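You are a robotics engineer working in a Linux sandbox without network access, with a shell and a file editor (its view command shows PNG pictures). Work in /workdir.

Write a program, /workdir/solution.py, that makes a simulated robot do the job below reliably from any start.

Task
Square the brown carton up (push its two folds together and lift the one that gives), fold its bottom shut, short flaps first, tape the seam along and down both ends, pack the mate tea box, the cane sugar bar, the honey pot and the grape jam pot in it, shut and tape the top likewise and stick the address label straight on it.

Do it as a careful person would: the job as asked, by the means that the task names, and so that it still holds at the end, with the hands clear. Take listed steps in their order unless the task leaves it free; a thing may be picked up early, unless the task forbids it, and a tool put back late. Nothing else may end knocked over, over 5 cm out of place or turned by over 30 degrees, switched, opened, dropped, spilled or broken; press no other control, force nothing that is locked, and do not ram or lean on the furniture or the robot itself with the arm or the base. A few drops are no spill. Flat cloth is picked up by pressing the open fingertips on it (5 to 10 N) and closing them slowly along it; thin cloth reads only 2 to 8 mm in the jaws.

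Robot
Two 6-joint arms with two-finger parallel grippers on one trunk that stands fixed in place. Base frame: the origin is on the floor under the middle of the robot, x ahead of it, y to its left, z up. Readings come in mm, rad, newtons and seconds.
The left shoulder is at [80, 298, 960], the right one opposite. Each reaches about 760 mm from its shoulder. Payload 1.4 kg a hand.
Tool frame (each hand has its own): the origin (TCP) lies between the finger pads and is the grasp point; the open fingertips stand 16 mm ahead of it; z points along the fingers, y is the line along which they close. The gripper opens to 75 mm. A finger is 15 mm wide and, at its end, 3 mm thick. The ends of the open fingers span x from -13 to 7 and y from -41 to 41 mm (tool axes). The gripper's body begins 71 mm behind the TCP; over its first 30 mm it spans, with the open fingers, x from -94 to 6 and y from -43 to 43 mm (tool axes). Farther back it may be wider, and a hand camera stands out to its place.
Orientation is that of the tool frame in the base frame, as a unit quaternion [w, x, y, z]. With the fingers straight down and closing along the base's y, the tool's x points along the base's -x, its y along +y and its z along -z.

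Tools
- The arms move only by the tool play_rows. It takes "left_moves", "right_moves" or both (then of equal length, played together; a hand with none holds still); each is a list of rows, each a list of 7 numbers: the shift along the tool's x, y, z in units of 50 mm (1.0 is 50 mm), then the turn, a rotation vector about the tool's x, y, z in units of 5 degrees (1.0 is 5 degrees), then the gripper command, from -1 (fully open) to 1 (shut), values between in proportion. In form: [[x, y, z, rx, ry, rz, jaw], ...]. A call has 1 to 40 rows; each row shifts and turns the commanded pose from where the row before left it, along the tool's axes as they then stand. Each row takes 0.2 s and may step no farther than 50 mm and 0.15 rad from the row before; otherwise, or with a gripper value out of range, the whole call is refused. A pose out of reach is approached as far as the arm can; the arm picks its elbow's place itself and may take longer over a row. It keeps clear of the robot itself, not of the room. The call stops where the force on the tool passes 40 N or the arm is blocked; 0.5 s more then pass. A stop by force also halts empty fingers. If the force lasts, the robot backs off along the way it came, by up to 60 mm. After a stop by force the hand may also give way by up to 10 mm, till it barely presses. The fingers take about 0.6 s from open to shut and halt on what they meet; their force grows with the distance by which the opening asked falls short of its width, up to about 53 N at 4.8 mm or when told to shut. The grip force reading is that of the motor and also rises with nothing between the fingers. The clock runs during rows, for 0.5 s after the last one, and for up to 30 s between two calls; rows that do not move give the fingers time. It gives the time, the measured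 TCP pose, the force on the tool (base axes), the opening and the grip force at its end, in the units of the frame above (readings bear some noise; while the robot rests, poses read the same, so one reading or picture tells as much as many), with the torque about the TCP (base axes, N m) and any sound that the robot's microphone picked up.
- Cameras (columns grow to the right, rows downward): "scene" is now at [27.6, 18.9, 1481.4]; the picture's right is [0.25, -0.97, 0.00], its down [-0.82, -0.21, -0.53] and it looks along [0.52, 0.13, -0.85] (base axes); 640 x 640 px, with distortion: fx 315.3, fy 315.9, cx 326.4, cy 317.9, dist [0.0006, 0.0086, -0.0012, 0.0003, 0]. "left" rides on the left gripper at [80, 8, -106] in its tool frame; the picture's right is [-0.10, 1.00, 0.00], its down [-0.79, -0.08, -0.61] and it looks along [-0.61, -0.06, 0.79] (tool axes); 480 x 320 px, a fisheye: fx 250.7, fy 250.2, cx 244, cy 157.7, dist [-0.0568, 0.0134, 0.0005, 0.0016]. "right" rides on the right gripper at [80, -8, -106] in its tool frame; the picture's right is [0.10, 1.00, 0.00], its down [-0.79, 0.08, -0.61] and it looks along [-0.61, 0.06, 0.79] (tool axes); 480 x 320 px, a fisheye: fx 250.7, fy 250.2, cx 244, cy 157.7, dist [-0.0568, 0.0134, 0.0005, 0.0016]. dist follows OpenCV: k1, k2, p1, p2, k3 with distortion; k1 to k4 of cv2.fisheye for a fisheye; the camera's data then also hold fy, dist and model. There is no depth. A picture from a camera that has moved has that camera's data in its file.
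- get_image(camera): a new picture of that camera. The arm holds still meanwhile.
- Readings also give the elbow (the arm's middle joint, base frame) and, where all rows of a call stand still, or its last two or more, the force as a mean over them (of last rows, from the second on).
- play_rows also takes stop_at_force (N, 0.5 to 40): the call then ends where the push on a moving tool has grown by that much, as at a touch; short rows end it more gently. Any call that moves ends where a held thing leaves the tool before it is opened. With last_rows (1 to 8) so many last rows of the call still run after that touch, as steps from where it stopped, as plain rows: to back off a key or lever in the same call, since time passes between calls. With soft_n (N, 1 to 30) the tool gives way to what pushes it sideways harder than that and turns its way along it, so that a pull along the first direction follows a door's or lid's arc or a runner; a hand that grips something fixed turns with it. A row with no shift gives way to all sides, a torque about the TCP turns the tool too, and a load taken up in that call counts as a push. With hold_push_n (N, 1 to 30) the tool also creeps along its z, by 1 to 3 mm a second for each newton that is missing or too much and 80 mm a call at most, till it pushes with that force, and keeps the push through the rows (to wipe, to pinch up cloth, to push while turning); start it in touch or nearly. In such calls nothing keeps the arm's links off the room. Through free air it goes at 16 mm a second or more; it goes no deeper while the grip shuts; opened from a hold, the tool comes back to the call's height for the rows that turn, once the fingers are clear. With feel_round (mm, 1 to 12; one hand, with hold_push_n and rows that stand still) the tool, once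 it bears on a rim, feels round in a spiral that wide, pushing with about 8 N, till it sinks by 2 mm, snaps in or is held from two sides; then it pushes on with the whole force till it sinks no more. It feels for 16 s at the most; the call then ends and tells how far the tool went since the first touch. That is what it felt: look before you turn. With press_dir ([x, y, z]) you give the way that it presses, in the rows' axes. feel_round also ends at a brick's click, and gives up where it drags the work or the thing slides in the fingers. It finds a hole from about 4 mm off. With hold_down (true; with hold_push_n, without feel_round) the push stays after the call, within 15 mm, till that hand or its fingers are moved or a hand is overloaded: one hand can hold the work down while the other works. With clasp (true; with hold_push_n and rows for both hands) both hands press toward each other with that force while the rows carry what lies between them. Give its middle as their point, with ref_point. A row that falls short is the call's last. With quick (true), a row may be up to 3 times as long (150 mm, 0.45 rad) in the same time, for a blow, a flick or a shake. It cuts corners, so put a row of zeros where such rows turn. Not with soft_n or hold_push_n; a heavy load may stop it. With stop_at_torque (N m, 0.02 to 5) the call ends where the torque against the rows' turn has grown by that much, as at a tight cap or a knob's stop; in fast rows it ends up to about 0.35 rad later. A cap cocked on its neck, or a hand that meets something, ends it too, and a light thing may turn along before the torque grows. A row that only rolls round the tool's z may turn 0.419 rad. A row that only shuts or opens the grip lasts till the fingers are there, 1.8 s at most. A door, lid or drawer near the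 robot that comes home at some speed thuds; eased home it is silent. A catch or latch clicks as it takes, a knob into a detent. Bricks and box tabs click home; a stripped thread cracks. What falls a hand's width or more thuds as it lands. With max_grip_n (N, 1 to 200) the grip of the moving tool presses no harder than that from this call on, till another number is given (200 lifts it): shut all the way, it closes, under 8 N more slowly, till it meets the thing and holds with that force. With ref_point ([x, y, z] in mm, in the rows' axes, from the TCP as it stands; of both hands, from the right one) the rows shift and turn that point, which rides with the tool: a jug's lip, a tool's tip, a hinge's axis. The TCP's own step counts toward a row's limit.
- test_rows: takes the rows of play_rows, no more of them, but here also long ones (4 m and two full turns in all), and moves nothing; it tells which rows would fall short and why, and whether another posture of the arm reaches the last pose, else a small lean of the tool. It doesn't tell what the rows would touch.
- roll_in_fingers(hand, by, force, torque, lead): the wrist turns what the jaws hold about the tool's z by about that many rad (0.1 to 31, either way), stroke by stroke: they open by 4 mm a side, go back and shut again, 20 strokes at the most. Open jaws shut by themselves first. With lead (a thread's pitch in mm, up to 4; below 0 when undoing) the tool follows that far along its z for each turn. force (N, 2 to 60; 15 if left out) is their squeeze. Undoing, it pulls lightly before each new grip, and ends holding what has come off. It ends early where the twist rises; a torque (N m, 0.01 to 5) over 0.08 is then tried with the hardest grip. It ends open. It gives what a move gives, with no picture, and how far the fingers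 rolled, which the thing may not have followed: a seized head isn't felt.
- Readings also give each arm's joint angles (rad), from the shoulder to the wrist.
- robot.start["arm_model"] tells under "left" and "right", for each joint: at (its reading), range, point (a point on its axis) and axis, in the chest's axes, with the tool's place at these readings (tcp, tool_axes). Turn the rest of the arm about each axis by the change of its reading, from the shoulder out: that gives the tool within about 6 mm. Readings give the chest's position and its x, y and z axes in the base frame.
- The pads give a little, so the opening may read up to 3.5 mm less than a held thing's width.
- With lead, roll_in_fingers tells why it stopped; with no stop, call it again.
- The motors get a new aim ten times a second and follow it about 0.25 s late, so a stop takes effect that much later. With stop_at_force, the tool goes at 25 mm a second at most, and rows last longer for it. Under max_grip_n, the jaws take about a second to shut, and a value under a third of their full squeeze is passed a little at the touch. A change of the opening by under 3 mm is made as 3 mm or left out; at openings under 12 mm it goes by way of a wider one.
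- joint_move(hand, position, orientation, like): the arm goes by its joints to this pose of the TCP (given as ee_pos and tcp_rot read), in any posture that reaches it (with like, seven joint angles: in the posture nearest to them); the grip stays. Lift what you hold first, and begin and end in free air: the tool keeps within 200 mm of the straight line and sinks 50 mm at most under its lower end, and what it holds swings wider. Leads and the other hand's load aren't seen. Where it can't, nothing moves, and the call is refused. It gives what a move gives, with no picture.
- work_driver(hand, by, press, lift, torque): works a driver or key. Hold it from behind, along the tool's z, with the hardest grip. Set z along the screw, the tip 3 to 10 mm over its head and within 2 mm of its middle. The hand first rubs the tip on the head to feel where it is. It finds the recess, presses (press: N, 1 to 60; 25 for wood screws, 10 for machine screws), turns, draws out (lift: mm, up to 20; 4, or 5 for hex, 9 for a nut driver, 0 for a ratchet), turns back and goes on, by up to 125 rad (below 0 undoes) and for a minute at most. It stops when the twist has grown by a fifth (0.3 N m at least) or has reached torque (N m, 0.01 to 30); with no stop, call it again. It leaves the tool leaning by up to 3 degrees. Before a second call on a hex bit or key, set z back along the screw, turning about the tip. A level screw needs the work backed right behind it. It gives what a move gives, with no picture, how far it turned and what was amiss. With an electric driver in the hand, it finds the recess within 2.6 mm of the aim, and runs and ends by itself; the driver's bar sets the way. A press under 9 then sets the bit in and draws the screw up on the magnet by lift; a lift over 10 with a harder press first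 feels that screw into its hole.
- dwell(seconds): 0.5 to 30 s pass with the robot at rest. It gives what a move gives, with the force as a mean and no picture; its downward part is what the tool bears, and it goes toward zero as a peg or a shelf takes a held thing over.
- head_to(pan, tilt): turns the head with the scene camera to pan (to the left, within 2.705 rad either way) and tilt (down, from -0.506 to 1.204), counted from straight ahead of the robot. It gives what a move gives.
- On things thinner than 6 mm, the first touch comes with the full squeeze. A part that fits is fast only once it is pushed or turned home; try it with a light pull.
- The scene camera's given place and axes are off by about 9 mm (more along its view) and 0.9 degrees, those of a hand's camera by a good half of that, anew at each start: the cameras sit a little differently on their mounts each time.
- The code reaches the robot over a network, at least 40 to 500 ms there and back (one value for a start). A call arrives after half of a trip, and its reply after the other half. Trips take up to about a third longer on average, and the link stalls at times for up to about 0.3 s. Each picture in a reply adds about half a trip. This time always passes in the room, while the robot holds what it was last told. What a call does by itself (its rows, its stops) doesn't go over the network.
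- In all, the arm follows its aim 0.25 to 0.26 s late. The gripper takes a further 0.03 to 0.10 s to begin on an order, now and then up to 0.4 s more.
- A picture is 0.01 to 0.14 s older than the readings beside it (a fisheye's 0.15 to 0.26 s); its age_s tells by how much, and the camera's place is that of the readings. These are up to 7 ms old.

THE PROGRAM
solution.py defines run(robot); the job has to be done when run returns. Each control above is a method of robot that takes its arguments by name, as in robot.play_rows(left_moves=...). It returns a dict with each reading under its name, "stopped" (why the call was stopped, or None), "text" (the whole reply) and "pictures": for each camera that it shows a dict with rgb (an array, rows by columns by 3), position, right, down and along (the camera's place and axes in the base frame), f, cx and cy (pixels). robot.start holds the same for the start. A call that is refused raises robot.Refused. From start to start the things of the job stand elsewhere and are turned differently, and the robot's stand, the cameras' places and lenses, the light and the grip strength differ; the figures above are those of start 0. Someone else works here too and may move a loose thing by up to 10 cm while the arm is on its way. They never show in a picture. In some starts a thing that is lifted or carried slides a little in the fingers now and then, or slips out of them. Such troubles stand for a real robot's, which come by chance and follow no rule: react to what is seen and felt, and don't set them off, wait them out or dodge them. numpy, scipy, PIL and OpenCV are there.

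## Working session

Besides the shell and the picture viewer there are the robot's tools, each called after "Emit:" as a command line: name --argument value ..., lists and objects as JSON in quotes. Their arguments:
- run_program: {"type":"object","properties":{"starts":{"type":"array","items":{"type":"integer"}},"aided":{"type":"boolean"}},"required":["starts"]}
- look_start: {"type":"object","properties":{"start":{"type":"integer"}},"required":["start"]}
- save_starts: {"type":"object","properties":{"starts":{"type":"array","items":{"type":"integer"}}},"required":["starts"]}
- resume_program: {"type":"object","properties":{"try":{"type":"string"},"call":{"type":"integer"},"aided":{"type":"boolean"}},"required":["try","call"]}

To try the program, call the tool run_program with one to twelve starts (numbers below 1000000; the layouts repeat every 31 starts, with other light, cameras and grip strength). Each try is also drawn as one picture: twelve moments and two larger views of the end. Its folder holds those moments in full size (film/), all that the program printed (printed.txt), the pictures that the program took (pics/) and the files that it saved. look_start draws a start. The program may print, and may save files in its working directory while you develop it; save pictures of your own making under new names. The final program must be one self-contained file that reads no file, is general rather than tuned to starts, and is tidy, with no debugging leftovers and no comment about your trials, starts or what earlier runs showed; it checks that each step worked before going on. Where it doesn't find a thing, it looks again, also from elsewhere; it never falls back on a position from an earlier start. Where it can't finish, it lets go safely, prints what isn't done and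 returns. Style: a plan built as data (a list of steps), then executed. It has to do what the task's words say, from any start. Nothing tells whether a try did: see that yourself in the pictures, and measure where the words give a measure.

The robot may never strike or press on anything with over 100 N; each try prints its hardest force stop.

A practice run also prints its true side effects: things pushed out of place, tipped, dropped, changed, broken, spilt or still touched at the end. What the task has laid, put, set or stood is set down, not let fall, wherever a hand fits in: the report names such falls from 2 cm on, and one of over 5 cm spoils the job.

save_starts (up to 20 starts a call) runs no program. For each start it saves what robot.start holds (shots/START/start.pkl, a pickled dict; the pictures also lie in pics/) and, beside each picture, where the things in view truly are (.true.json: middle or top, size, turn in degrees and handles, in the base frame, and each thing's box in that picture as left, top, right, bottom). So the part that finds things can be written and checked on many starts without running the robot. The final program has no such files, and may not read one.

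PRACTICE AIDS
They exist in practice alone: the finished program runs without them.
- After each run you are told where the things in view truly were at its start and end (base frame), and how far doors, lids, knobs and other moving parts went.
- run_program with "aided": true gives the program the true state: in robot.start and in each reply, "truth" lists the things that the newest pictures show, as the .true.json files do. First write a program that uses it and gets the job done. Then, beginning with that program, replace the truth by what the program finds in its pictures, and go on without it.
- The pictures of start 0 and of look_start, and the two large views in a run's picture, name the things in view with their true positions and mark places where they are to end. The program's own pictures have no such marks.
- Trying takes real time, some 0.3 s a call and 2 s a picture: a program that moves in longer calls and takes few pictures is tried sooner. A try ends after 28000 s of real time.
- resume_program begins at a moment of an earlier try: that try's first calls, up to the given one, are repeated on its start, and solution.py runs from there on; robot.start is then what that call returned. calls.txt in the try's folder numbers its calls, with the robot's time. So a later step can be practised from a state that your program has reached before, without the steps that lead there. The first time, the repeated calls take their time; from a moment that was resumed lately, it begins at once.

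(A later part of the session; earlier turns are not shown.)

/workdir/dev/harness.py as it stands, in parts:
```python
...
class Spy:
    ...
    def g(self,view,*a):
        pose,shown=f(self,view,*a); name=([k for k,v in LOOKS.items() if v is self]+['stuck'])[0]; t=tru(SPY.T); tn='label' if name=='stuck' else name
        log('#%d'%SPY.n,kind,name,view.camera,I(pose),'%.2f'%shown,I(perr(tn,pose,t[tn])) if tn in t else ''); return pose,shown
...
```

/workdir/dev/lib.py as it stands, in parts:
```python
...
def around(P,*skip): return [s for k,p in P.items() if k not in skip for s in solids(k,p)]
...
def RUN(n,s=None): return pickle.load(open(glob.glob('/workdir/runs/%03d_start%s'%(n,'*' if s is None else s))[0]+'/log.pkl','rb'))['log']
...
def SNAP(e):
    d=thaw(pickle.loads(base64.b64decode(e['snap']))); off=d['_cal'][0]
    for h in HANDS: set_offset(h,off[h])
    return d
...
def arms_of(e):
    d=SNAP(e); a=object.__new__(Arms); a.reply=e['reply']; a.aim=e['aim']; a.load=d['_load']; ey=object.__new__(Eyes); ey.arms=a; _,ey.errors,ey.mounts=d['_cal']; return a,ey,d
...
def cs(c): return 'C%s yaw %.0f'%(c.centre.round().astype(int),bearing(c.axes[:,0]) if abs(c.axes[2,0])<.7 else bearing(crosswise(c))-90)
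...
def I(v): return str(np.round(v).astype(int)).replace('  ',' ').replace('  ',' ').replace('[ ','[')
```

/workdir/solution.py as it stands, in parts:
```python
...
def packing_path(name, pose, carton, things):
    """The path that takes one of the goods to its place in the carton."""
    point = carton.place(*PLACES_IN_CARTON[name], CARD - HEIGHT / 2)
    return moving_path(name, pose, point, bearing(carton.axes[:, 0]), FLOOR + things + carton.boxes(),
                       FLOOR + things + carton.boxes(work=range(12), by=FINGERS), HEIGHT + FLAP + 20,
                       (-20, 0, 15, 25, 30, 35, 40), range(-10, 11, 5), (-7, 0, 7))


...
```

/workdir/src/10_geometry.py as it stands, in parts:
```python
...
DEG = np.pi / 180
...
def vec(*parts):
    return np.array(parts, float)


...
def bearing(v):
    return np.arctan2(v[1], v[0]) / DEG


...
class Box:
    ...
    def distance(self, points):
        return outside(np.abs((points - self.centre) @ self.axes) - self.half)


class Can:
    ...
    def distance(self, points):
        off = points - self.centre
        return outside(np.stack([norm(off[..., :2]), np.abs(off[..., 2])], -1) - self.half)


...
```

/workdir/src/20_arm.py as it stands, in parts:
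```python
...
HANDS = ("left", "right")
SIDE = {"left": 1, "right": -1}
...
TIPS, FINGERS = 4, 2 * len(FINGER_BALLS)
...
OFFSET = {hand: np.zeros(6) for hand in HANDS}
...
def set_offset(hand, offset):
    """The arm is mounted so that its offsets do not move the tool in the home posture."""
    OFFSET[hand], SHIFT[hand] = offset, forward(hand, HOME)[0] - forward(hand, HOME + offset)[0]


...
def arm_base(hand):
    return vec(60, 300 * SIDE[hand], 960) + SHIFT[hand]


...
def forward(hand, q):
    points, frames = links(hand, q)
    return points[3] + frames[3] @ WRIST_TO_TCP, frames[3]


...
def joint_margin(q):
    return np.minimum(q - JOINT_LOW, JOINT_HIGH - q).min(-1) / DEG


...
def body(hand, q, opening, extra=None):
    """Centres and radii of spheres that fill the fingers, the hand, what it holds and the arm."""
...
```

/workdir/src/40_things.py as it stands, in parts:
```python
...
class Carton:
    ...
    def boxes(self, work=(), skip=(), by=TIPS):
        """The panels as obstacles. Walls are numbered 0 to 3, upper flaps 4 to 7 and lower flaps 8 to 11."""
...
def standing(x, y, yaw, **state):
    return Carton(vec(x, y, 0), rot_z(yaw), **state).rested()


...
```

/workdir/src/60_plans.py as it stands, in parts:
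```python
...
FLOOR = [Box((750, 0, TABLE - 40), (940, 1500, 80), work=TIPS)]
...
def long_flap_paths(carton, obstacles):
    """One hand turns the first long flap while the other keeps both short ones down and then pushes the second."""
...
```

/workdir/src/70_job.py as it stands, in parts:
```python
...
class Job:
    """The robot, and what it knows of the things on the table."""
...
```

View /workdir/v/a.png

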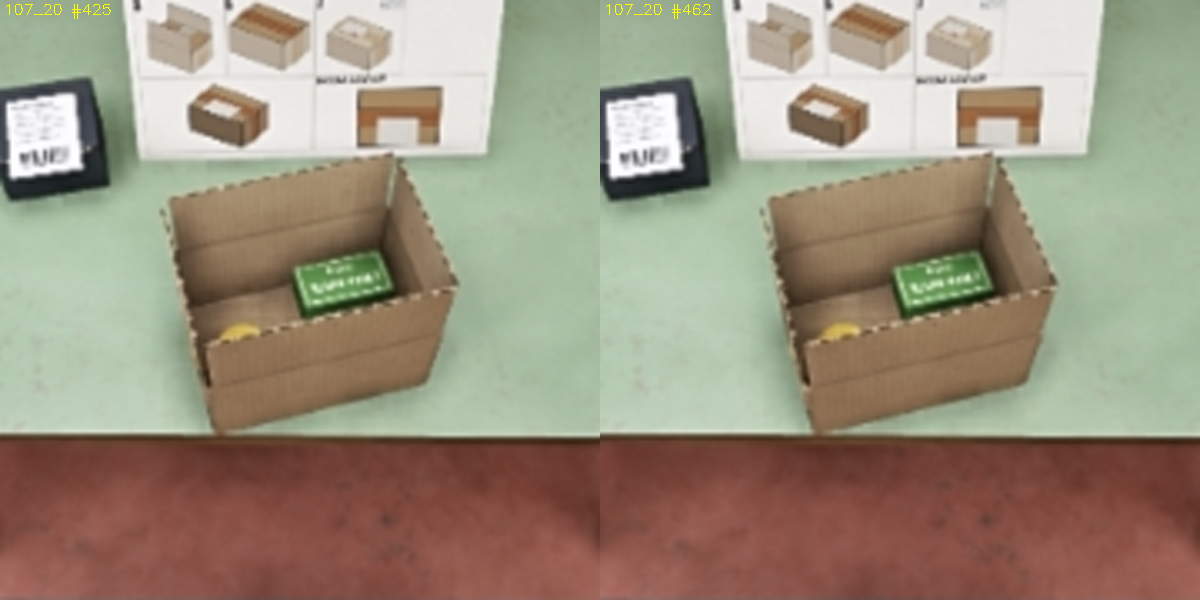

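```bash
cd /workdir; cat src/60_plans.py
```

```text
# ---------------------------------------------------------------- ways of handling the carton

FLOOR = [Box((750, 0, TABLE - 40), (940, 1500, 80), work=TIPS)]
UNKNOWN_ROOM = [Box((750, 0, TABLE), (940, 1500, 160)), Box((900, 0, 870), (440, 1000, 280))]


def effort(paths):
    return sum(path.strain + path.cost for path in paths)


def easiest(paths):
    return min(((effort([path]), path) for path in paths), key=lambda plan: plan[0])


def tight(gap, roomy=25):
    """The strain of a carried thing that passes another at this distance."""
    return strain(90, gap, roomy)


def vantage_path(hand, mount, spot, obstacles):
    """A posture from which the hand's camera, at its place and attitude on the hand, looks down on a spot."""
    sight, (head, tilt) = mount[1][:, 2], grid(range(-180, 180, 20), (0, 15, 30))
    axes = pointing(head, tilt) @ from_rotvec(unit(np.cross(sight, Z)) * np.arccos(sight[2]))
    return Path(hand, [(vec(*spot, TABLE) - axes @ sight * 330, axes, obstacles, tilt / 30)], FULL_OPENING, mount[0])


def hands_for(first, second):
    """Which of two places each hand takes: the left one takes that which lies farther to the left."""
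    return dict(zip(HANDS, (0, 1) if first[1] > second[1] else (1, 0)))


def pinch_station(carton, index, obstacles, tilts, places, away=0, skip=(), ways=(0.5,)):
    """The station of a hand that pinches an upper flap, or that stands `away` from it, ready to slide on."""
    tilt, roll, place, way = grid(tilts, (0, 180), places, ways)
    hinge, along, normal = carton.flap(index, carton.upper[index])
    edge = np.cross(normal, along)
    axes = np.column_stack([edge, normal, along]) @ pointing(0, tilt, 0, roll)
    return (hinge + along * 50 + edge * place[:, None] + unit(along - (along + axes[:, :, 2]) * way[:, None]) * away, axes,
            obstacles + carton.boxes(skip=skip), abs(tilt) / 200 + abs(place) / 200)


def pinch_stations(cartons, index, obstacles, tilts, places, ways=(0.5,)):
    """Stations for a hand that slides on to an upper flap, holds it through these states and slides off it."""
    return [pinch_station(carton, index, obstacles, tilts, places, away, ways=ways)
            for carton, away in [(cartons[0], 52)] + [(carton, 0) for carton in cartons] + [(cartons[-1], 52)]]


def nudging_path(states, spot, inward, obstacles):
    """The shut fingertips come down beside the flat carton and push its edge through these states."""
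    tilt, lean, roll = grid(range(-15, 46, 15), range(-45, 46, 15), range(0, 360, 90))
    stations = []
    for carton, gap, high in [(states[0], 12, 80), (states[0], 12, 0), *[(state, 0, 0) for state in states], (states[-1], 12, 40)]:
        push = carton.axes @ inward
        axes, point = pointing(bearing(push), tilt, lean, roll), vec(*carton.place(*spot)[:2], TABLE + 2 + high) - push * gap
        stations.append((touching(point, -push, axes), axes, FLOOR + obstacles + carton.boxes(work=range(12), by=FINGERS),
                         abs(tilt - 10) / 40 + abs(lean) / 60))
    return *easiest(Path(hand, stations, rigid=True, roomy=12) for hand in HANDS), states


def nudging_plan(flat, things):
    """The push that brings the flat carton nearest to a place with room for the hands at both folds."""
    def poorness(carton):
        beside = carton.place(np.outer((-1, 1), (205, 240, 290)), vec(20, 60, 110))
        room = min((thing.distance(beside) - vec(20, 40, 55)).min() for thing in things)
        return (np.maximum(0, 1 - room / 30) ** 2 * 3 + things.crowding(carton, 25, 90)
                + (wrap(bearing(carton.axes[:, 0]) + 82) / 25) ** 2 + (norm(carton.centre[:2] - vec(480, -20)) / 120) ** 2)

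    pushes = [(vec(x, 0, 126 * side), -Z * side) for x in (-160, -120, -80, 0, 80, 120, 160) for side in (1, -1)]
    pushes += [(vec(186 * side, 0, z), -X * side) for z in (-100, -35, 0, 35, 100) for side in (1, -1)]
    options, least = [], min(10, flat.room(things) - 2)
    for spot, inward in pushes:
        states = nudged(flat, spot, inward)
        for count, state in enumerate(states[1:], 2):
            if state.room(things) < least:
                break
            options.append((poorness(state), states[:count], spot, inward))
    options.sort(key=lambda option: option[0])
    return cheapest((nudging_path(*option[1:], things) for option in options), 5, 40)


SQUARING = (2, 2, 2, 24, 45, 62, 76, 90, 106, 85, 65, 50)


def squaring_paths(flat, obstacles):
    """The left hand stops the first fold while the right one lifts the second, with level fingertips, and pushes it over."""
    along, yaw = flat.axes[:, 0], bearing(flat.axes[:, 0])
    front = flat.wall(3)[0] - along * 8
    states = [lying(front, yaw, corner) for corner in np.maximum(SQUARING, flat.corner)]
    lean, roll, more = grid((-45, -30, -14, -7, 0, 7, 14, 30, 45), (90, 270), (-20, -10, 0, 10))
    dislike = abs(lean) / 100 + abs(more) / 20
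    options = []
    for offset in (0, -30, 30):
        stations = {hand: [] for hand in HANDS}
        for step, carton in enumerate(states):
            gap, high = {0: (20, 75), 1: (20, 0), len(states) - 1: (22, 12)}.get(step, (0, 0))
            aside, lower = carton.axes[:, 2] * offset + Z * high, 14 * min(1, carton.corner / 90) ** 2
            first = front - along * (LENGTH / 2 + 3 + 1.5 * high * (step > 0)) + aside
            second = carton.wall(0)[0] + carton.axes @ heading(carton.corner) * (WIDTH / 2 - lower) + aside + Z
            second += along * (gap + max(0, lower * np.cos(carton.corner * DEG)))
            panels = lying(front, yaw, min(carton.corner, 85)).boxes(work=range(12), by=FINGERS)
            stations["left"].append((first, pointing(yaw, 34 + more, lean, roll), FLOOR + obstacles + panels, dislike))
            stations["right"].append((second, pointing(yaw + 180, 30 - carton.corner / 12 + more, lean, roll),
                                      FLOOR + obstacles + carton.boxes(work=range(12), by=FINGERS),
                                      dislike + ((lean / 11) ** 4 + 9 * (more < -10)) * (step < 4)))
        paths = {"left": Path("left", stations["left"], roomy=14, rigid=True)}
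        paths["right"] = Path("right", [(point, axes, near + [paths["left"].balls(2)], dislike)
                                        for point, axes, near, dislike in stations["right"]], roomy=14)
        options.append((effort(paths.values()) + abs(offset) / 100, paths))
    return *min(options, key=lambda option: option[0]), states


def carrying_path(tube, goal, obstacles, flaps, above):
    """One hand pinches one of these flaps and carries the carton to its goal."""
    states = carried(tube, goal.but(corner=tube.corner), above)
    options = []
    for index in flaps:
        places = range(-90, 91, 30) if index > 1 else (-50, -25, 0, 25, 50)
        stations = pinch_stations(states, index, FLOOR + obstacles, range(-90, 91, 10), places, (0.45, 0.95))
        options += [Path(hand, stations, 36, rigid=True, roomy=14) for hand in HANDS]
    cost, path = easiest(options)
    return cost + tight(min(carton.room(obstacles) for carton in states[2:]) + 3), path, states


def facing_flaps(carton, pair):
    """The short (0) or long (1) flap that each hand works on."""
    return {hand: 2 * pair + k for hand, k in hands_for(carton.wall(2 * pair)[0], carton.wall(2 * pair + 1)[0]).items()}


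def shaping_paths(states, obstacles):
    """Each hand pinches a short flap, and together they take the carton through these states."""
    flaps = facing_flaps(states[-1], 0)
    stations = {hand: pinch_stations(states, flaps[hand], FLOOR + obstacles, range(-60, 61, 15), (-48, -24, 0, 24, 48))
                for hand in HANDS}
    paths = pair_paths(stations, opening=36, rigid=True, roomy=16)
    return effort(paths.values()) + tight(min(carton.room(obstacles) for carton in states[1:]) + 3), paths, states


def clasping_paths(first, goal, obstacles):
    """Both hands press the pad of one finger on a long wall near its end, and swing the carton on to its end."""
    spot = vec(87 * goal.axes[2, 0], 0, -22)
    states, stations = tumbled(first, goal, spot, 72), {}
    slant, swing, roll, part = grid((33, 40, 47, 54), range(-90, 1, 10), (90, 270), (0.55, 0.7, 0.85, 1))
    stops = [(first, 35), (first, 12)] + [(state, 0) for state in states] + [(goal, 12), (goal, 35)]
    for hand, index in facing_flaps(goal, 1).items():
        stations[hand] = []
        for carton, gap in stops:
            middle, normal, _ = carton.wall(index)
            turn = crosswise(carton) * (swing + part * np.arccos(min(1, -carton.axes[2, 2])) / DEG)[:, None]
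            axes = from_rotvec(turn * DEG) @ pointing(bearing(-normal), slant, 0, roll)
            inward = axes[:, :, 1] * -np.sign(axes[:, :, 1] @ normal)[:, None]
            point = middle + carton.axes @ spot + normal * (CARD / 2 + gap) + inward * FULL_OPENING / 2
            stations[hand].append((point, axes, FLOOR + obstacles + carton.boxes(work=[index], by=8), abs(slant - 35) / 30 + 1 - part))
    paths = pair_paths(stations, opening=FULL_OPENING, rigid=True, roomy=14, stride=50)
    return effort(paths.values()) + tight(min(carton.room(obstacles) for carton in states[1:]) + 3), paths, states


def quarter_turned(carton, x, y, yaw):
    """The carton at this place after a quarter turn that takes its upper side away from the robot."""
    across = crosswise(carton)
    return carton.but(centre=vec(x, y, 0), axes=rot_z(yaw + 90 - bearing(across)) @ from_rotvec(across * 90 * DEG) @ carton.axes).rested()


def upending_plan(carton, things):
    x, y, _ = carton.centre
    goals = [quarter_turned(carton, *place) for place in zip(*grid((x, x + 15, x + 30), (y, y - 30), (-25, -12, 0)))]
    goals.sort(key=lambda goal: things.crowding(goal, 50, 110) + norm((goal.centre - carton.centre)[:2]) / 100
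               + norm(crosswise(goal) - heading(78)))
    return cheapest((clasping_paths(carton, goal, things) for goal in goals), 3, 12)


def righting_path(first, goal, obstacles):
    """One hand pinches the uppermost flap of the carton that stands on its end, and rolls it on to its bottom."""
    index = int(first.axes[2, 0] < 0)
    states = tumbled(first, goal, (first.flap(index, 0)[0] - first.centre) @ first.axes, 36)
    states = [state.folded({index: np.interp(state.axes[2, 2], (0, 0.6, 0.9), (0, -20, 0))}) for state in states]
    stations = pinch_stations(states, index, FLOOR + obstacles, range(-90, 91, 10), (-50, -25, 0, 25, 50), (0.45, 0.95))
    cost, path = easiest(Path(hand, stations, 36, rigid=True, roomy=14) for hand in HANDS)
    return cost + tight(min(carton.room(obstacles) for carton in states[1:]) + 3), path, states


def righting_plan(carton, things):
    def plan(side):
        places = grid(range(440, 541, 20), range(-100, 61, 20), np.arange(25, 76, 10) * side)
        goals = sorted((quarter_turned(carton, *place) for place in zip(*places)), key=lambda goal: (
            things.crowding(goal, 50, 85) + norm((goal.centre - carton.centre)[:2]) / 200 + crosswise(goal)[1] / 2))
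        return cheapest((righting_path(carton, goal, things) for goal in goals), 3, 40)

    return cheapest(map(plan, (-1, 1)), 15)


def slid(first, last):
    """The states of the standing carton as it slides from one place to another."""
    yaw, swing = bearing(first.axes[:, 0]), wrap(bearing(last.axes[:, 0]) - bearing(first.axes[:, 0]), 180)
    steps = int(max(abs(swing) / 18, norm(last.centre - first.centre) / 60, abs(last.corner - first.corner) / 22)) + 2
    return [first.but(centre=first.centre + (last.centre - first.centre) * vec(part, part, 0), axes=rot_z(yaw + swing * part),
                      corner=first.corner + (last.corner - first.corner) * part) for part in np.linspace(0, 1, steps)[1:]]


def short_flap_paths(carton, obstacles):
    """Both hands push the short flaps in, each with the pad of its outer finger, as far as the goods let them."""
    flaps, stations, deepest = facing_flaps(carton, 0), {}, 124 if carton.is_taped() else 135
    first = min(carton.upper[:2])
    stops = [(first, 100, 14), (first, 58, 12), *[(angle, 58, 2) for angle in np.linspace(first + 15, deepest, 9)],
             (90, 58, 2), (55, 58, 12), (55, 58, 50)]
    tilt, lean, roll = grid(range(-30, 41, 10), range(-30, 31, 10), (90, 270))
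    for hand, index in flaps.items():
        inward = -carton.wall(index)[1]
        axes = pointing(bearing(inward), tilt, lean, roll)
        aside = axes[:, :, 1] * np.sign(axes[:, :, 1] @ inward)[:, None] * 22 + carton.wall(3)[1] * 22
        stations[hand] = []
        for angle, out, gap in stops:
            now = carton.folded({0: angle, 1: angle})
            hinge, along, normal = now.flap(index, angle)
            stations[hand].append((hinge + along * out + normal * gap + aside, axes, obstacles + now.boxes(skip=[4 + index]),
                                   (lean / 20) ** 2 * 0.2 + ((tilt - angle / 4) / 20) ** 2 * 0.3))
    paths = pair_paths(stations, opening=44, roomy=25)
    for hand, path in paths.items():
        path.pushing = np.array([loaded(hand, q, -carton.flap(flaps[hand], angle)[2] * (1.5 + angle / 55) * (gap < 5))
                                 for q, (angle, _, gap) in zip(path.q, stops)])
    return effort(paths.values()), paths


FIRST_FLAP = (0, 0, 15, 30, 42, 50, 60, 68)
SECOND_FLAP = ((0, 30, 0), (0, 8, 0), (3, 0, 4), (12, 0, 7), (25, 0, 7), (40, 0, 6), (55, 0, 6), (70, 0, 6), (85, 0, 6),
               (92, 0, 7))


def long_flap_paths(carton, obstacles):
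    """One hand turns the first long flap while the other keeps both short ones down and then pushes the second."""
    turner, helper, first, second = "left", "right", 2, 3
    away, level = carton.wall(second)[1], carton.folded({0: 90, 1: 90})
    begun = [angle * (angle > 8) for angle in carton.upper]
    lean, swing = grid((0, -8, -16), (-10, 0, 10))
    axes = pointing(bearing(-carton.axes[:, 0]) + swing, 46, lean, 180)
    point = carton.place(-63, -swing, HEIGHT / 2 - 10)
    bridge = Path(helper, [(point + away * aside + Z * high, axes, obstacles, abs(lean + 8) / 30 + abs(swing) / 15)
                           for aside, high in ((0, 110), (0, 35), (0, 0), (20, 0), (30, 110))], 10, rigid=True)
    stations = []
    for step, angle in enumerate(np.maximum(FIRST_FLAP, begun[first]), -1):
        near = [bridge.balls(3)] if step < 4 else []
        near += [level.folded({second: a}).boxes()[4 + second] for a in (20, 40, 60, 80)] * (step == 4)
        now = level.folded({first: angle, second: 90 if step > 4 else begun[second]})
        stations.append(pinch_station(now, first, obstacles + near, range(50, 81, 5), (-95, -85), 52 * (step < 0), [4 + first]))
    turn = Path(turner, stations, 6, rigid=True, roomy=10)
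    tilt, lean, roll, place = grid((30, 45, 60), range(-45, 46, 15), range(0, 360, 45), range(-60, 61, 30))
    axes, stations = pointing(bearing(-away), tilt, lean, roll), []
    stops = [(max(angle, begun[second]), gap, force) for angle, gap, force in SECOND_FLAP]
    for angle, gap, _ in stops:
        now = level.folded({first: 50, second: angle})
        hinge, along, normal = now.flap(second, angle)
        point = hinge + along * 62 + normal * (2 + gap) + carton.axes[:, 0] * place[:, None]
        stations.append((touching(point, normal, axes), axes, obstacles + [turn.balls(5)] + now.boxes(work=[4 + second]),
                         (lean / 30) ** 2 * 0.2 + ((tilt - 45) / 20) ** 2 * 0.3 + abs(place) / 200))
    push = Path(helper, stations, 0, rigid=True, roomy=10)
    push.stops = stops
    return effort([bridge, turn, push]), bridge, turn, push


def cheapest(options, good, tries=99):
    """The first plan that costs no more than `good`, else the best of those tried."""
    best = None
    for _, plan in zip(range(tries), options):
        best = plan if best is None or plan[0] < best[0] else best
        if best[0] <= good:
            break
    return best


def sound(plan, what):
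    if plan[0] > 20:
        raise Trouble(f"there is no room or reach to {what}")
    return plan[1:]


def closing_places(things, lower):
    """Places where the flaps can be folded, the best first; `lower` is the angle of the flaps that the carton stands on."""
    places = [standing(x, y, yaw, lower=[lower] * 4) for x, y, yaw in
              zip(*grid(range(430, 506, 15), range(-75, 46, 20), (-68, -76) if lower else (-64, -72)))]
    return sorted(places, key=lambda place: things.crowding(place, 50, 70) + norm(place.centre[:2] - vec(450, -15)) / 60
                  + place.axes[0, 0] * bool(lower))


def standing_path(tube, goal, obstacles, slope):
    """One hand scoops the lying tube's upper flap up till it lines up with the fingers, pinches it and stands the tube up."""
    def edge(carton):
        hinge, along, _ = carton.flap(2, 0)
        return hinge + along * FLAP

    lifted = pitched(tube, slope)
    states = carried(lifted, goal.but(corner=tube.corner))
    stations = pinch_stations(states, 2, FLOOR + obstacles, range(-70, 71, 10), range(-60, 61, 30))
    scoop = []
    for (point, axes, _, dislike), part, above in zip(stations[:1] + stations[1:2] * 3, (0, 0, 0, 0.4), (14, 14, 26, 26)):
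        now = pitched(tube, slope * part)
        scoop.append((point + edge(now) - edge(lifted) + lifted.axes[:, 1] * above, axes,
                      FLOOR + obstacles + now.boxes(skip=[6]), dislike))
    cost, path = easiest(Path(hand, scoop + stations[1:], 56, rigid=True, roomy=14) for hand in HANDS)
    return cost + slope / 20 + tight(min(carton.room(obstacles) for carton in states[2:]) + 3), path, states


def standing_plan(tube, things):
    """Stands the lying tube bottom up, if possible where its flaps can be folded."""
    goals = closing_places(things, 0)[:8:4]
    goals += [goals[0].but(axes=rot_z(bearing(tube.axes[:, 0])))]
    return cheapest((standing_path(tube, goal, things, slope) for goal in goals for slope in (20, 30, 40)), 3.5)
```

```bash
cd /workdir; cat src/72_carton_steps.py; cat dev/dry.py
```

```text
# ---------------------------------------------------------------- steps with the carton
# Every step looks at how things stand, does what is missing and checks it, so that it can be tried again.

FOLD_HEIGHTS, FINGER_END = (7, 8, 6.2, 7.5, 6.6), 3
CLASP_FORCE = 7


def pinch(arms, *hands):
    arms.grip(0, *hands)
    if min(map(arms.opening, hands)) < 1:
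        raise Trouble("the fingers missed the flap")


def touch_table(arms, goals):
    """Brings the fingertips down to postures at the table's top, slowly at the end."""
    above, below = ({hand: backed(hand, q, Z * (TABLE + high - place_of(hand, q)[2])) for hand, q in goals.items()}
                    for high in (18, -1))
    arms.play(above, 12)
    arms.settle(above, 2.5)
    arms.play({hand: loaded(hand, q, -Z * 2) for hand, q in below.items()}, 4)


def shift_flat(job):
    """Pushes the flat carton about until both hands can get at its folds."""
    arms = job.arms
    for _ in range(6):
        if job.carton.corner > 35 or squaring_paths(job.carton, job.around())[0] < 5:
            return
        path, states = sound(nudging_plan(job.carton, job.around()), "shift the flat carton")
        hand = path.hand
        arms.begin({hand: path.q[0]}, job.everything(), 0)
        job.expect(states[-1])
        touch_table(arms, {hand: path.q[1]})
        arms.play({hand: [loaded(hand, backed(hand, q, -Z * 5), -Z * 2) for q in path.q[2:-1]]}, 10)
        arms.play({hand: path.q[-1]}, 12)
        job.look_at_carton()


def square_up(job):
    """One hand stops the first fold; the other lifts the second and pushes harder and harder, till the carton opens.

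    That fold gives only to a push on its crease. So the lifting hand sets one finger on the table, and is opened
    just so far that the other one stands at that height."""
    arms, flat = job.arms, job.carton
    if flat.corner > 35:
        return
    paths, states = sound(squaring_paths(flat, job.around()), "square the carton up")
    stopper, lifter = "left", "right"
    slope = abs(forward(lifter, paths[lifter].q[2])[1][2, 1])
    opening = FOLD_HEIGHTS[job.attempt % len(FOLD_HEIGHTS)] / slope - 2 * FINGER_END

    def squeeze(step, force, pace=7):
        carton, q = states[step], paths[lifter].q[step]
        diagonal = unit(carton.axes @ (X * LENGTH + heading(carton.corner) * WIDTH))
        if step < 3:
            q = loaded(lifter, backed(lifter, q, Z * (level - place_of(lifter, q)[2])), -Z * 1.5)
        arms.play({stopper: loaded(stopper, paths[stopper].q[step], diagonal * vec(force, force, 0) - Z * (2 + force / 4)),
                   lifter: loaded(lifter, q, -diagonal * force)}, pace)
        return norm(arms.tip(stopper) - arms.tip(lifter)) - opening / 2

    def gives(first):
        span = first
        for force in range(9, 24, 2):
            before, span = span, squeeze(3, force, 10)
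            if before - span > 3.5 or first - span > 18:
                return True
        return False

    arms.begin({hand: path.q[0] for hand, path in paths.items()}, job.everything(), 0)
    arms.grip(opening, lifter)
    job.expect(states[-1])
    touch_table(arms, {hand: path.q[1] for hand, path in paths.items()})
    level = arms.tip(lifter)[2]
    squeeze(2, 3)
    if squeeze(2, 7) < LENGTH + WIDTH * np.cos(flat.corner * DEG) - 16:
        raise Trouble("a finger missed its fold")
    span = squeeze(3, 7)
    opened = flat.corner > 8 or gives(span)
    for step, force in enumerate((6, 5, 4, 4, 4, 1, 0, 0), 4) if opened else ((3, 3), (2, 0), (1, 0)):
        squeeze(step, force, 9)
    along = flat.axes[:, 0]
    arms.shift({stopper: Z * 70 - along * 20, lifter: Z * 70 + along * 15})
    if job.look_at_carton().corner <= 35:
        raise Trouble("the carton stayed flat")


def carry(job, path, states):
    """Follows a path that ends with one posture for each state of the carton and one for leaving it."""
    arms, hand = job.arms, path.hand
    arms.begin({hand: path.q[0]}, job.everything(), max(48, path.opening))
    job.expect(states[-1])
    arms.play({hand: path.q[1:-len(states)]}, 10)
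    pinch(arms, hand)
    arms.play({hand: [loaded(hand, q, Z * 1.3) for q in path.q[-len(states):-2]]}, 12)
    arms.play({hand: loaded(hand, path.q[-2], -Z)}, 6)
    arms.relax(hand)
    arms.grip(40, hand)
    arms.play({hand: path.q[-1]}, 12)
    carton = job.look_at_carton()
    if carton.axes[:, 2] @ states[-1].axes[:, 2] < 0.9:
        raise Trouble("the carton did not come along")


def stand_bottom_up(job):
    if job.carton.axes[2, 2] < 0.7:
        carry(job, *sound(standing_plan(job.carton, job.around()), "stand the carton up"))


def true_up(job):
    """Card springs back, so the corners are bent well past square before the carton is left square."""
    arms, tube, things = job.arms, job.carton, job.around()
    if abs(tube.corner - 90) < (10 if job.attempt else 5):
        return

    def through(place, swing):
        bent = place.but(corner=152, axes=rot_z(swing) @ goal.axes)
        return shaping_paths([tube] + slid(tube, bent) + slid(bent, goal.but(corner=86)), things)

    goal, = sound(closing_place(job), "fold the flaps")
    plans = (through(place, swing) for place in (goal, tube) for swing in (-40, -55, -25))
    paths, states = sound(cheapest(plans, 4), "true the carton up")
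    arms.begin({hand: paths[hand].q[0] for hand in HANDS}, job.everything(), 44)
    job.expect(states[-1])
    arms.play({hand: paths[hand].q[1] for hand in HANDS}, 12)
    pinch(arms, *HANDS)
    for step in range(2, len(states) + 1):
        arms.play({hand: paths[hand].q[step] for hand in HANDS}, 12)
    arms.relax(*HANDS)
    arms.grip(40, *HANDS)
    arms.play({hand: paths[hand].q[-1] for hand in HANDS}, 12)
    if abs(job.look_at_carton().corner - 90) >= 10:
        raise Trouble("the carton is not square")


def awkwardness(job, place):
    """How hard it is at this place to fold the flaps, and to pack the goods that are still to go in."""
    things = job.around()
    packing = [packing_path(name, vec(480, 380 * SIDE[hand], 0), place, [])[0]
               for name, hand in (("tea", "left"), ("jam", "right")) if name not in job.packed and place.is_taped()]
    return max([long_flap_paths(place, FLOOR + things)[0], *packing]) + things.crowding(place, 25, 55)


def closing_place(job):
    places = closing_places(job.around(), 90 * job.carton.is_taped())
    return cheapest(((awkwardness(job, place), place) for place in places), 4, 12)


def slide_to(job, goal):
    carry(job, *sound(carrying_path(job.carton, goal, job.around(), [2, 3], 0), "slide the carton"))


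def bring_within_reach(job):
    """Slides the open carton to where it can be packed and shut."""
    job.carton = job.carton.facing()
    here = awkwardness(job, job.carton) if job.carton.seam_gap() > 64 else 0
    if here > 4.5:
        there, place = closing_place(job)
        if there < here - 2:
            slide_to(job, place)


def fold_short_flaps(job):
    arms, carton = job.arms, job.carton
    if min(carton.upper[:2]) > 60 or max(carton.upper[2:]) > 25:
        return
    paths, = sound(short_flap_paths(carton, FLOOR + job.around()), "fold the short flaps")
    arms.begin({hand: paths[hand].q[0] for hand in HANDS}, job.everything(), 44)
    job.expect(carton.folded({0: 78, 1: 78}))
    arms.play({hand: paths[hand].pushing[1:-3] for hand in HANDS}, 10)
    arms.play({hand: paths[hand].q[-3:] for hand in HANDS}, 12)
    if min(job.look_at_carton().upper[:2]) <= 60:
        raise Trouble("a short flap stands open")


def fold_long_flaps(job):
    """Folds both long flaps in so far that they spring back no wider than a hand can span."""
    arms, carton = job.arms, job.carton
    if carton.seam_gap() <= 64:
        return
    bridge, turn, push = sound(long_flap_paths(carton, FLOOR + job.around()), "fold the long flaps")
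    away, bridged = carton.wall(3)[1], max(carton.upper[2:]) < 25

    def turning(step, force=vec(0, 0, -6)):
        return loaded("left", turn.q[step + 1], force)

    arms.begin({"left": turn.q[0]}, job.everything(), 44)
    job.expect(carton.folded({0: 87, 1: 87, 2: 40, 3: 48}))
    arms.play({"left": turn.q[1]}, 12)
    pinch(arms, "left")
    if bridged:
        arms.travel("right", bridge.q[0], job.everything(), 10)
        arms.play({"right": [bridge.q[1]] + [loaded("right", q, -Z * 4, vec(-45, 0, -30)) for q in bridge.q[2:4]]}, 10)
    arms.play({"left": [turning(step) for step in range(4)]}, 8)
    if bridged:
        arms.play({"right": bridge.q[4]}, 12)
    arms.play({"left": turning(4)}, 8)
    job.carton = carton.folded({0: 90, 1: 90, 2: 50})
    arms.travel("right", push.q[0], job.everything(), 0)
    arms.play({"right": push.q[1]}, 10)
    pushes = [loaded("right", q, -carton.flap(3, max(0, angle - 15 * (angle < 80)))[2] * force)
              for q, (angle, _, force) in zip(push.q, push.stops)]
    holds = [turning(4, away * 0.6 * force * np.cos(angle * DEG) - Z * 6) for angle, _, force in push.stops]
    arms.play({"right": pushes[2:], "left": holds[2:]}, 8)
    arms.play({"left": [turning(5, -Z * 3), turning(6, -Z * 3)]}, 8)
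    arms.play({"left": turn.q[6:3:-1]}, 8)
    arms.play({"right": [push.q[7], push.q[6], backed("right", push.q[5], Z * 20), backed("right", push.q[5], Z * 70)]}, 10)
    arms.relax("left")
    arms.grip(26, "left")
    arms.shift({"left": carton.flap(2, 42)[1] * 15 - arms.pose("left")[1][:, 2] * 40 + Z * 15})
    if job.look_at_carton().seam_gap() > 64:
        raise Trouble("a long flap stands open")


def upend(job):
    """Both hands clasp the carton that stands bottom up, and swing it on to its end."""
    arms = job.arms
    if job.carton.axes[2, 2] > -0.7:
        return
    paths, states = sound(upending_plan(job.carton, job.around()), "turn the carton over")
    walls, trim, pads = facing_flaps(states[-1], 1), dict.fromkeys(HANDS, vec(0, 0, 0)), {}
    for hand, wall in walls.items():
        pads[hand] = TIP + Y * FULL_OPENING / 2 * np.sign(forward(hand, paths[hand].q[2])[1][:, 1] @ states[0].wall(wall)[1])

    def clasp(step, force, lift):
        """Soft wrists buckle under a hard squeeze, so it is light and the hands are kept opposite each other."""
        goals = {hand: paths[hand].q[step + 2] for hand in HANDS}
        normals = {hand: states[step].wall(walls[hand])[1] for hand in HANDS}
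        arms.play({hand: loaded(hand, backed(hand, q, trim[hand]), Z * lift - normals[hand] * force, pads[hand])
                   for hand, q in goals.items()}, 10)
        for hand, q in goals.items():
            miss = place_of(hand, q) - arms.tip(hand)
            trim[hand] = trim[hand] + (miss - normals[hand] * (miss @ normals[hand])) * 0.4 * (lift > 0)
        if norm(arms.tip("left", pads["left"]) - arms.tip("right", pads["right"])) < WIDTH - 10:
            raise Trouble("the carton slipped from between the hands")

    arms.begin({hand: paths[hand].q[0] for hand in HANDS}, job.everything(), FULL_OPENING)
    job.expect(states[-1])
    arms.play({hand: paths[hand].q[1] for hand in HANDS}, 12)
    arms.settle({hand: paths[hand].q[1] for hand in HANDS}, 2.5)
    last = len(states) - 1
    lifting = [(step, CLASP_FORCE, 0.65 * (step < 7)) for step in range(1, last)]
    for stage in [(0, 1, 0), (0, CLASP_FORCE, 0), *lifting, (last, CLASP_FORCE, -1), (last, 0, 0)]:
        clasp(*stage)
    arms.play({hand: paths[hand].q[-2:] for hand in HANDS}, 12)
    if job.look_at_carton().axes[2, 2] < -0.7:
        raise Trouble("the carton fell back")


def set_on_bottom(job):
    if job.carton.axes[2, 2] < 0.7:
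        carry(job, *sound(righting_plan(job.carton, job.around()), "set the carton on its bottom"))
import lib
from lib import *
import sys,traceback,os
from multiprocessing import Pool
from top import topview,sheet
G=vars(lib); OUT=[]; W={'w':2.5}
G['loaded']=lambda hand,q,*a,**k:q+1e-4
_sound=sound
def snd(plan,what): OUT.append('%s:%.0f'%(''.join(w[:4] for w in what.split() if w!='the')[:9],plan[0])); return _sound(plan,what)
G['sound']=snd
class DA(Arms):
    def __init__(s):
        s.aim={h:parked(h) for h in HANDS}; s.asked=dict.fromkeys(HANDS,75); s.load=dict.fromkeys(HANDS); s.adrift=dict.fromkeys(HANDS,False); s.reply={'stopped':None}; s.n=0; s.heard=''
    def call(s,*a,**k): s.n+=1; return s.reply
    def read(s,h): return s.aim[h]
    def opening(s,h): return s.asked[h] or W['w']
    def travel(s,hand,goal,obs,opening=None,pace=45,trailing=None):
        ex=s.extra(hand) if trailing is None else trailing
        q0=s.joints(hand); o=obs+[s.balls(OTHER[hand])]; w=max(s.opening(hand),s.asked[hand] if opening is None else opening)
        r=np.vstack([q0,route(hand,q0,goal,w,o,ex)]); g=clearance(hand,np.linspace(r[:-1],r[1:],12).reshape(-1,6),w,o,ex); e=clearance(hand,r[[0,-1]],w,o,ex)
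        if g.min()<min(3,e.min()-3) or e.min()<-3: OUT.append('ROUTE(%s %s %.0f %.0f %.0f)'%(CUR[0],hand[0],e[0],g.min(),e[1]))
        if opening is not None: s.asked[hand]=opening
        s.play({hand:r[1:]},pace)
class DE:
    def carton(s,g): return g[0]
CUR=['']
Job.locate=lambda s,n:(s.park(),s.poses[n])[1]
Job.confirm=lambda *a:None
GunGrip.is_held=Held.is_held=lambda *a:True
def sq(job):
    paths,states=snd(squaring_paths(job.carton,job.around()),'square'); job.arms.begin({h:p.q[0] for h,p in paths.items()},job.everything(),0); job.carton=states[-1]
G["tape_shows"]=lambda *a:True
DE.look=lambda *a:None
G['sight_gun']=lambda job,q:job.arms.travel('right',q,job.everything())
G['find_label_on_carton']=lambda job:(setattr(job,'label_on',vec(*job.carton.place(0,LABEL_ASIDE)[:2],bearing(job.carton.axes[:,0]))),job.label_on)[1]
_to=Roller.to
def to(s,x,z,pitch,push=vec(0,0,0)):
    s.arms.heard='snap' if x<-END and pitch>44 and z<10 else 'rip'; _to(s,x,z,pitch,push)
Roller.to=to
def f(i):
    OUT.clear(); j=Job(DA(),DE()); j.carton,j.poses=layout(i); j.table=table(i); t=time.time(); cs=[j.carton]; P=None
    try:
        for what,steps in PLAN[1:STOP]:
            for st in steps:
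                n=CUR[0]=getattr(st,'__name__','pack'); (sq if n=='square_up' else st)(j)
                if n=='clear_away': P=dict(j.poses)
                if n in('shift_flat','true_up','set_on_bottom'): cs.append(j.carton)
    except Trouble as e: pickle.dump((j.poses,vars(j.carton),j.table),open(f'/tmp/fail_{i}.pkl','wb')); OUT.append('FAIL '+n+' '+str(e))
    except Exception: OUT.append(traceback.format_exc()[-600:])
    o=[x for x in OUT if VERB or not (x.split(':')[-1].isdigit() and int(x.split(':')[-1])<6)]
    return '%2d n%d t%.0f '%(i,j.arms.n,time.time()-t)+' '.join(o),topview(P or j.poses,cs,j.table[0],title=str(i))
STOP=int(os.environ.get('STOP',99)); VERB=os.environ.get('V')
if __name__=='__main__':
    ims=[]
    with Pool(2) as p:
        for o,im in p.imap(f,[int(a) for a in sys.argv[1:]] or range(31)): print(o,flush=True); ims.append(im)
    sheet(ims,5)
```

```bash
cd /workdir/dev; OMP_NUM_THREADS=1 python3 - <<'EOF'
from lib import *
for s,name in ((2,'tea'),(28,'sugar'),(9,'tea')):
    L=RUN(107,s); tr=[l for l in open(f'../runs/107_start{s}/out.txt') if 'TROUBLE pack' in l]; n=int(tr[0].split()[0][1:]); print(tr[0][:100])
    e=[e for e in L if e['n']<=n][-1]; d=SNAP(e); j=Job(None,None); vars(j).update(d); a,ey,_=arms_of(e); j.arms=a
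    c=j.carton; print(cs(c),c.upper,{k:I(v) for k,v in j.poses.items()},j.table,{h:(OFFSET[h]/DEG).round(1) for h in HANDS})
    t=time.time(); cost,p,*_=packing_path(name,j.poses[name],c,j.around(name)); print(cost,p.hand,time.time()-t)
    print((p.q/DEG).round()[[0,2,3,4,9]], joint_margin(p.q-OFFSET[p.hand]).round())
    # map of the packing cost over spots (radial yaw), no obstacles
    for x in range(680,299,-60):
        print(x,' '.join('%4.0f'%min(99,packing_path(name,vec(x,y,bearing(vec(x,y,0)-arm_base('left' if y>0 else 'right'))),c,[])[0]) for y in (600,520,440,360,280,-280,-360,-440,-520,-600)))
EOF
```

```text
#327 TROUBLE pack the tea: there is no room or reach to move the tea [('pack', 2621), ('pack', 2363)
C[457 -34 793] yaw -75 [np.float64(-1.4268995664951585), np.float64(2.1780114069763274), np.float64(-3.014509607467646), np.float64(5.032857591604903)] {'tea': '[334 499 36]', 'sugar': '[511 493 105]', 'honey': '[484 -351 -8]', 'jam': '[384 -326 -6]', 'label': '[397 321 -3]', 'gun': '[520 -500 40]', 'leaflet': '[703 -26 15]'} [np.float64(254.0), np.float64(-636.0), np.float64(668.0)] {'left': array([ 0.1, -0.3, -0. ,  1. , -0.6,  0.8]), 'right': array([-0.6,  0. ,  0.1, -0.6,  0.1, -7.2])}
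4.531341048041557 left 0.0486752986907959
[[ 29.  -7. 152.  -4.  10.  -1.]
 [ 32.  18. 147. -25.   8.   1.]
 [ 32.   3. 142.  -5.   8.   1.]
 [-40.  47.  46.  49. -15.  33.]
 [-40.  54.  76.  11. -15.  33.]] [23. 25. 28. 33. 40. 50. 58. 66. 67. 63.]
680   99   59   47    2    2   45   45   56   99   99
620   47    2    2    2    2   31   31   31   30   56
560    2    2    2    2    2   31   31   31   31   30
500    2    2    2    2    2   31   31   31   31   31
440    2    2    2    2    2   31   31   31   31   31
380    2    2    2    2    2   31   31   31   31   31
320    2   30   60   71   79   34   36   36   31   31
#419 TROUBLE pack the tea: there is no room or reach to move the tea [('pack', 2362), ('park_goods',
C[476 -24 792] yaw -76 [np.float64(-2.1136443121804427), np.float64(1.9545793538879845), np.float64(-3.04745265729333), np.float64(-0.39532196657054364)] {'tea': '[604 303 -3]', 'sugar': '[507 478 21]', 'honey': '[484 -373 0]', 'jam': '[657 -347 -5]', 'label': '[719 325 33]', 'gun': '[520 -500 40]', 'leaflet': '[893 -33 -13]'} [np.float64(402.0), np.float64(-632.0), np.float64(672.0)] {'left': array([ 0.7, -0.5, -0.3, -0.8, -2.4, -0.8]), 'right': array([ 0.1, -0.1,  0. , -0.1, -1.5, -0.1])}
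31.853679985287727 left 0.06674981117248535
[[ 21.  23. 117.  -0.  -0.   0.]
 [ 21.  40. 108.  -8.  -0.   0.]
 [ 21.  31. 104.   5.  -0.   0.]
 [-40.  50.  40.  56. -22.  29.]
 [-40.  56.  73.  17. -22.  29.]] [58. 62. 67. 70. 31. 42. 50. 58. 64. 61.]
680   99   95   42   32   32   55   55   61   71   99
620   42   32   32   32   32   30   30   30   36   61
560   32   32   32   32   32   30   30   30   30   36
500   32   32   32   32   32   30   30   30   30   30
440   32   32   32   32   32   30   30   30   30   30
380   32   32   32   32   32   30   30   30   30   30
320   32   47   53   84   92   38   38   33   30   30
#328 TROUBLE pack the tea: there is no room or reach to move the tea [('pack', 2362), ('park_goods',
C[474 -24 792] yaw -78 [np.float64(-0.3002481192189749), np.float64(0.15684749060913739), np.float64(-2.848609269446476), np.float64(0.7720122469103319)] {'tea': '[603 376 8]', 'sugar': '[479 409 153]', 'honey': '[478 -399 -15]', 'jam': '[603 -374 -9]', 'label': '[692 270 -12]', 'gun': '[540 -500 40]', 'leaflet': '[853 43 0]'} [np.float64(398.0), np.float64(-684.0), np.float64(620.0)] {'left': array([ 0.1, -0.2, -0.3, -1. , -0. ,  2.1]), 'right': array([-0.1, -0.1,  0. ,  2.9, -0.4, -6.1])}
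45.09072360070645 left 0.035541534423828125
[[  8.  32. 103.   6.   0.  -0.]
 [  8.  48.  92.   0.   0.  -0.]
 [  8.  40.  88.  12.   0.  -0.]
 [-35.  47.  46.  51. -20.  40.]
 [-35.  54.  76.  12. -20.  40.]] [72. 77. 70. 75. 36. 46. 54. 62. 67. 63.]
680   99   99   45   45   45   31   47   47   57   99
620   45   45   45   45   45   30   30   30   31   47
560   45   45   45   45   45   30   30   30   30   30
500   45   45   45   45   45   30   30   30   30   30
440   45   45   45   45   45   30   30   30   30   30
380   45   45   45   48   51   30   30   30   30   30
320   46   63   82   99   99   35   35   35   30   30
```

```bash
cd /workdir/dev; OMP_NUM_THREADS=1 python3 - <<'EOF'
from lib import *
for h in HANDS: set_offset(h,np.zeros(6))
ys=range(80,-121,-20)
print('y   ',' '.join('%3d'%y for y in ys))
for yaw in (-76,-66,-86):
  for name,h in (('tea','left'),('sugar','left'),('honey','right'),('jam','right')):
    if yaw!=-76 and name in('sugar','honey'): continue
    print(name,yaw)
    for x in (510,490,470,450,430):
        print(x,' ',' '.join('%3.0f'%min(99,packing_path(name,vec(480,380*SIDE[h],10*SIDE[h]),standing(x,y,yaw,lower=[90]*4),[])[0]) for y in ys))
print('long flaps')
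for x in (510,490,470,450,430):
    print(x,' ',' '.join('%3.0f'%min(99,long_flap_paths(standing(x,y,-76,lower=[90]*4),FLOOR)[0]) for y in ys))
c=standing(476,-24,-76,lower=[90]*4)
cost,p,*_=packing_path('tea',vec(480,380,10),c,[]); print(cost)
for q in p.q[4:]:
    ce,r=body('left',q,64); g=np.array([b.distance(ce)-r for b in c.boxes()]); k=np.unravel_index(g[:,FINGERS:].argmin(),g[:,FINGERS:].shape); print(k[0],k[1]+FINGERS,len(r),g[:,FINGERS:].min().round(1),joint_margin(q).round(),(q/DEG).round(), I(forward('left',q)[1][:,2]@c.axes*100))
EOF
```

```text
y     80  60  40  20   0 -20 -40 -60 -80 -100 -120
tea -76
510     2   1   2  45  45  86  99  99  99  99  99
490     2   1   2   1   2  45  59  99  99  99  99
470     1   1   2   1   2   1  45  45  96  99  99
450     2   2   1   1   1   1   1   2  45  84  99
430     2   2   2   1   1   2   1   2   2  45  82
sugar -76
510     2   2   2  32  44  45  47  49  67  99  99
490     1   1   2   2   2  32  44  48  49  64  99
470     1   2   1   1   2   2  32  44  48  49  71
450     1   1   1   1   1   2   2   2  44  47  49
430     1   1   1   1   2   1   2   2   2  44  47
honey -76
510    61  55  42  41  31  30  26   1   1   1   2
490    55  42  41  30  26   1   1   1   2   1   1
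470    42  31  30   2   1   1   1   1   1   1   1
450    31  26   1   2   1   0   1   1   1   1   1
430    26   1   1   0   1   1   1   1   1   1   1
jam -76
510    99  99  99  83  34  34  31  28   3   2   1
490    99  99  55  34  31  27   3   2   1   1   1
470    85  34  34  31   3   3   1   1   1   1   1
450    34  31  31   3   2   1   1   1   1   2   2
430    31  31   3   1   1   1   1   2   2   2   2
tea -66
510     1   2   1   2  45  59  99  99  99  99  99
490     1   1   1   2   2  45  45  85  99  99  99
470     1   1   1   1   1   2   2  45  67  99  99
450     2   2   1   1   1   1   2   2  45  59  99
430     2   2   2   2   1   1   1   1   2  45  61
jam -66
510    99  99  99  99  99  55  34   3   3   3   1
490    99  99  99  55   3   3   3   2   1   1   1
470    99  70  34  31   3   3   1   1   1   1   1
450    55  34  31   3   2   1   1   1   1   1   1
430    34   5   3   1   1   1   1   1   1   1   2
tea -86
510     2   2  45  45  83  99  99  99  99  99  99
490     1   1   2   2  45  58  99  99  99  99  99
470     1   1   1   1   1   2  45  67  99  99  99
450     2   1   1   2   1   2   2  45  59  99  99
430     2   2   2   1   1   1   1   1  45  58  99
jam -86
510    99  99  97  54  34  31  31   3   3   2   1
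490    99  66  34  34  31   3   3   2   1   1   1
470    55  34  31  31   3   3   1   1   1   1   1
450    34  31  31   3   2   1   1   1   1   2   2
430    31  31   3   1   1   1   1   2   2   2   2
long flaps
510     3   2   1   1   1   1   1   1   1   1   1
490     2   3   2   1   1   1   1   1   1   1   1
470     3   2   3   2   1   1   1   1   1   1   1
450     2   2   2   3   2   2   1   1   1   1   1
430     3   3   3  31   4   3   2   2   1   1   1
2.1662598449133568
5 41 52 76.5 35.0 [-37.  52.  37.  53. -17.  36.] [64 13 -75]
5 41 52 40.9 46.0 [-37.  49.  51.  42. -17.  36.] [64 13 -75]
5 41 52 12.1 54.0 [-37.  49.  59.  34. -17.  36.] [64 13 -75]
5 41 52 7.9 62.0 [-37.  51.  65.  26. -17.  36.] [64 13 -75]
5 41 52 7.9 64.0 [-37.  54.  69.  20. -17.  36.] [64 13 -75]
1 41 52 7.9 61.0 [-37.  57.  71.  14. -17.  36.] [64 13 -75]
```

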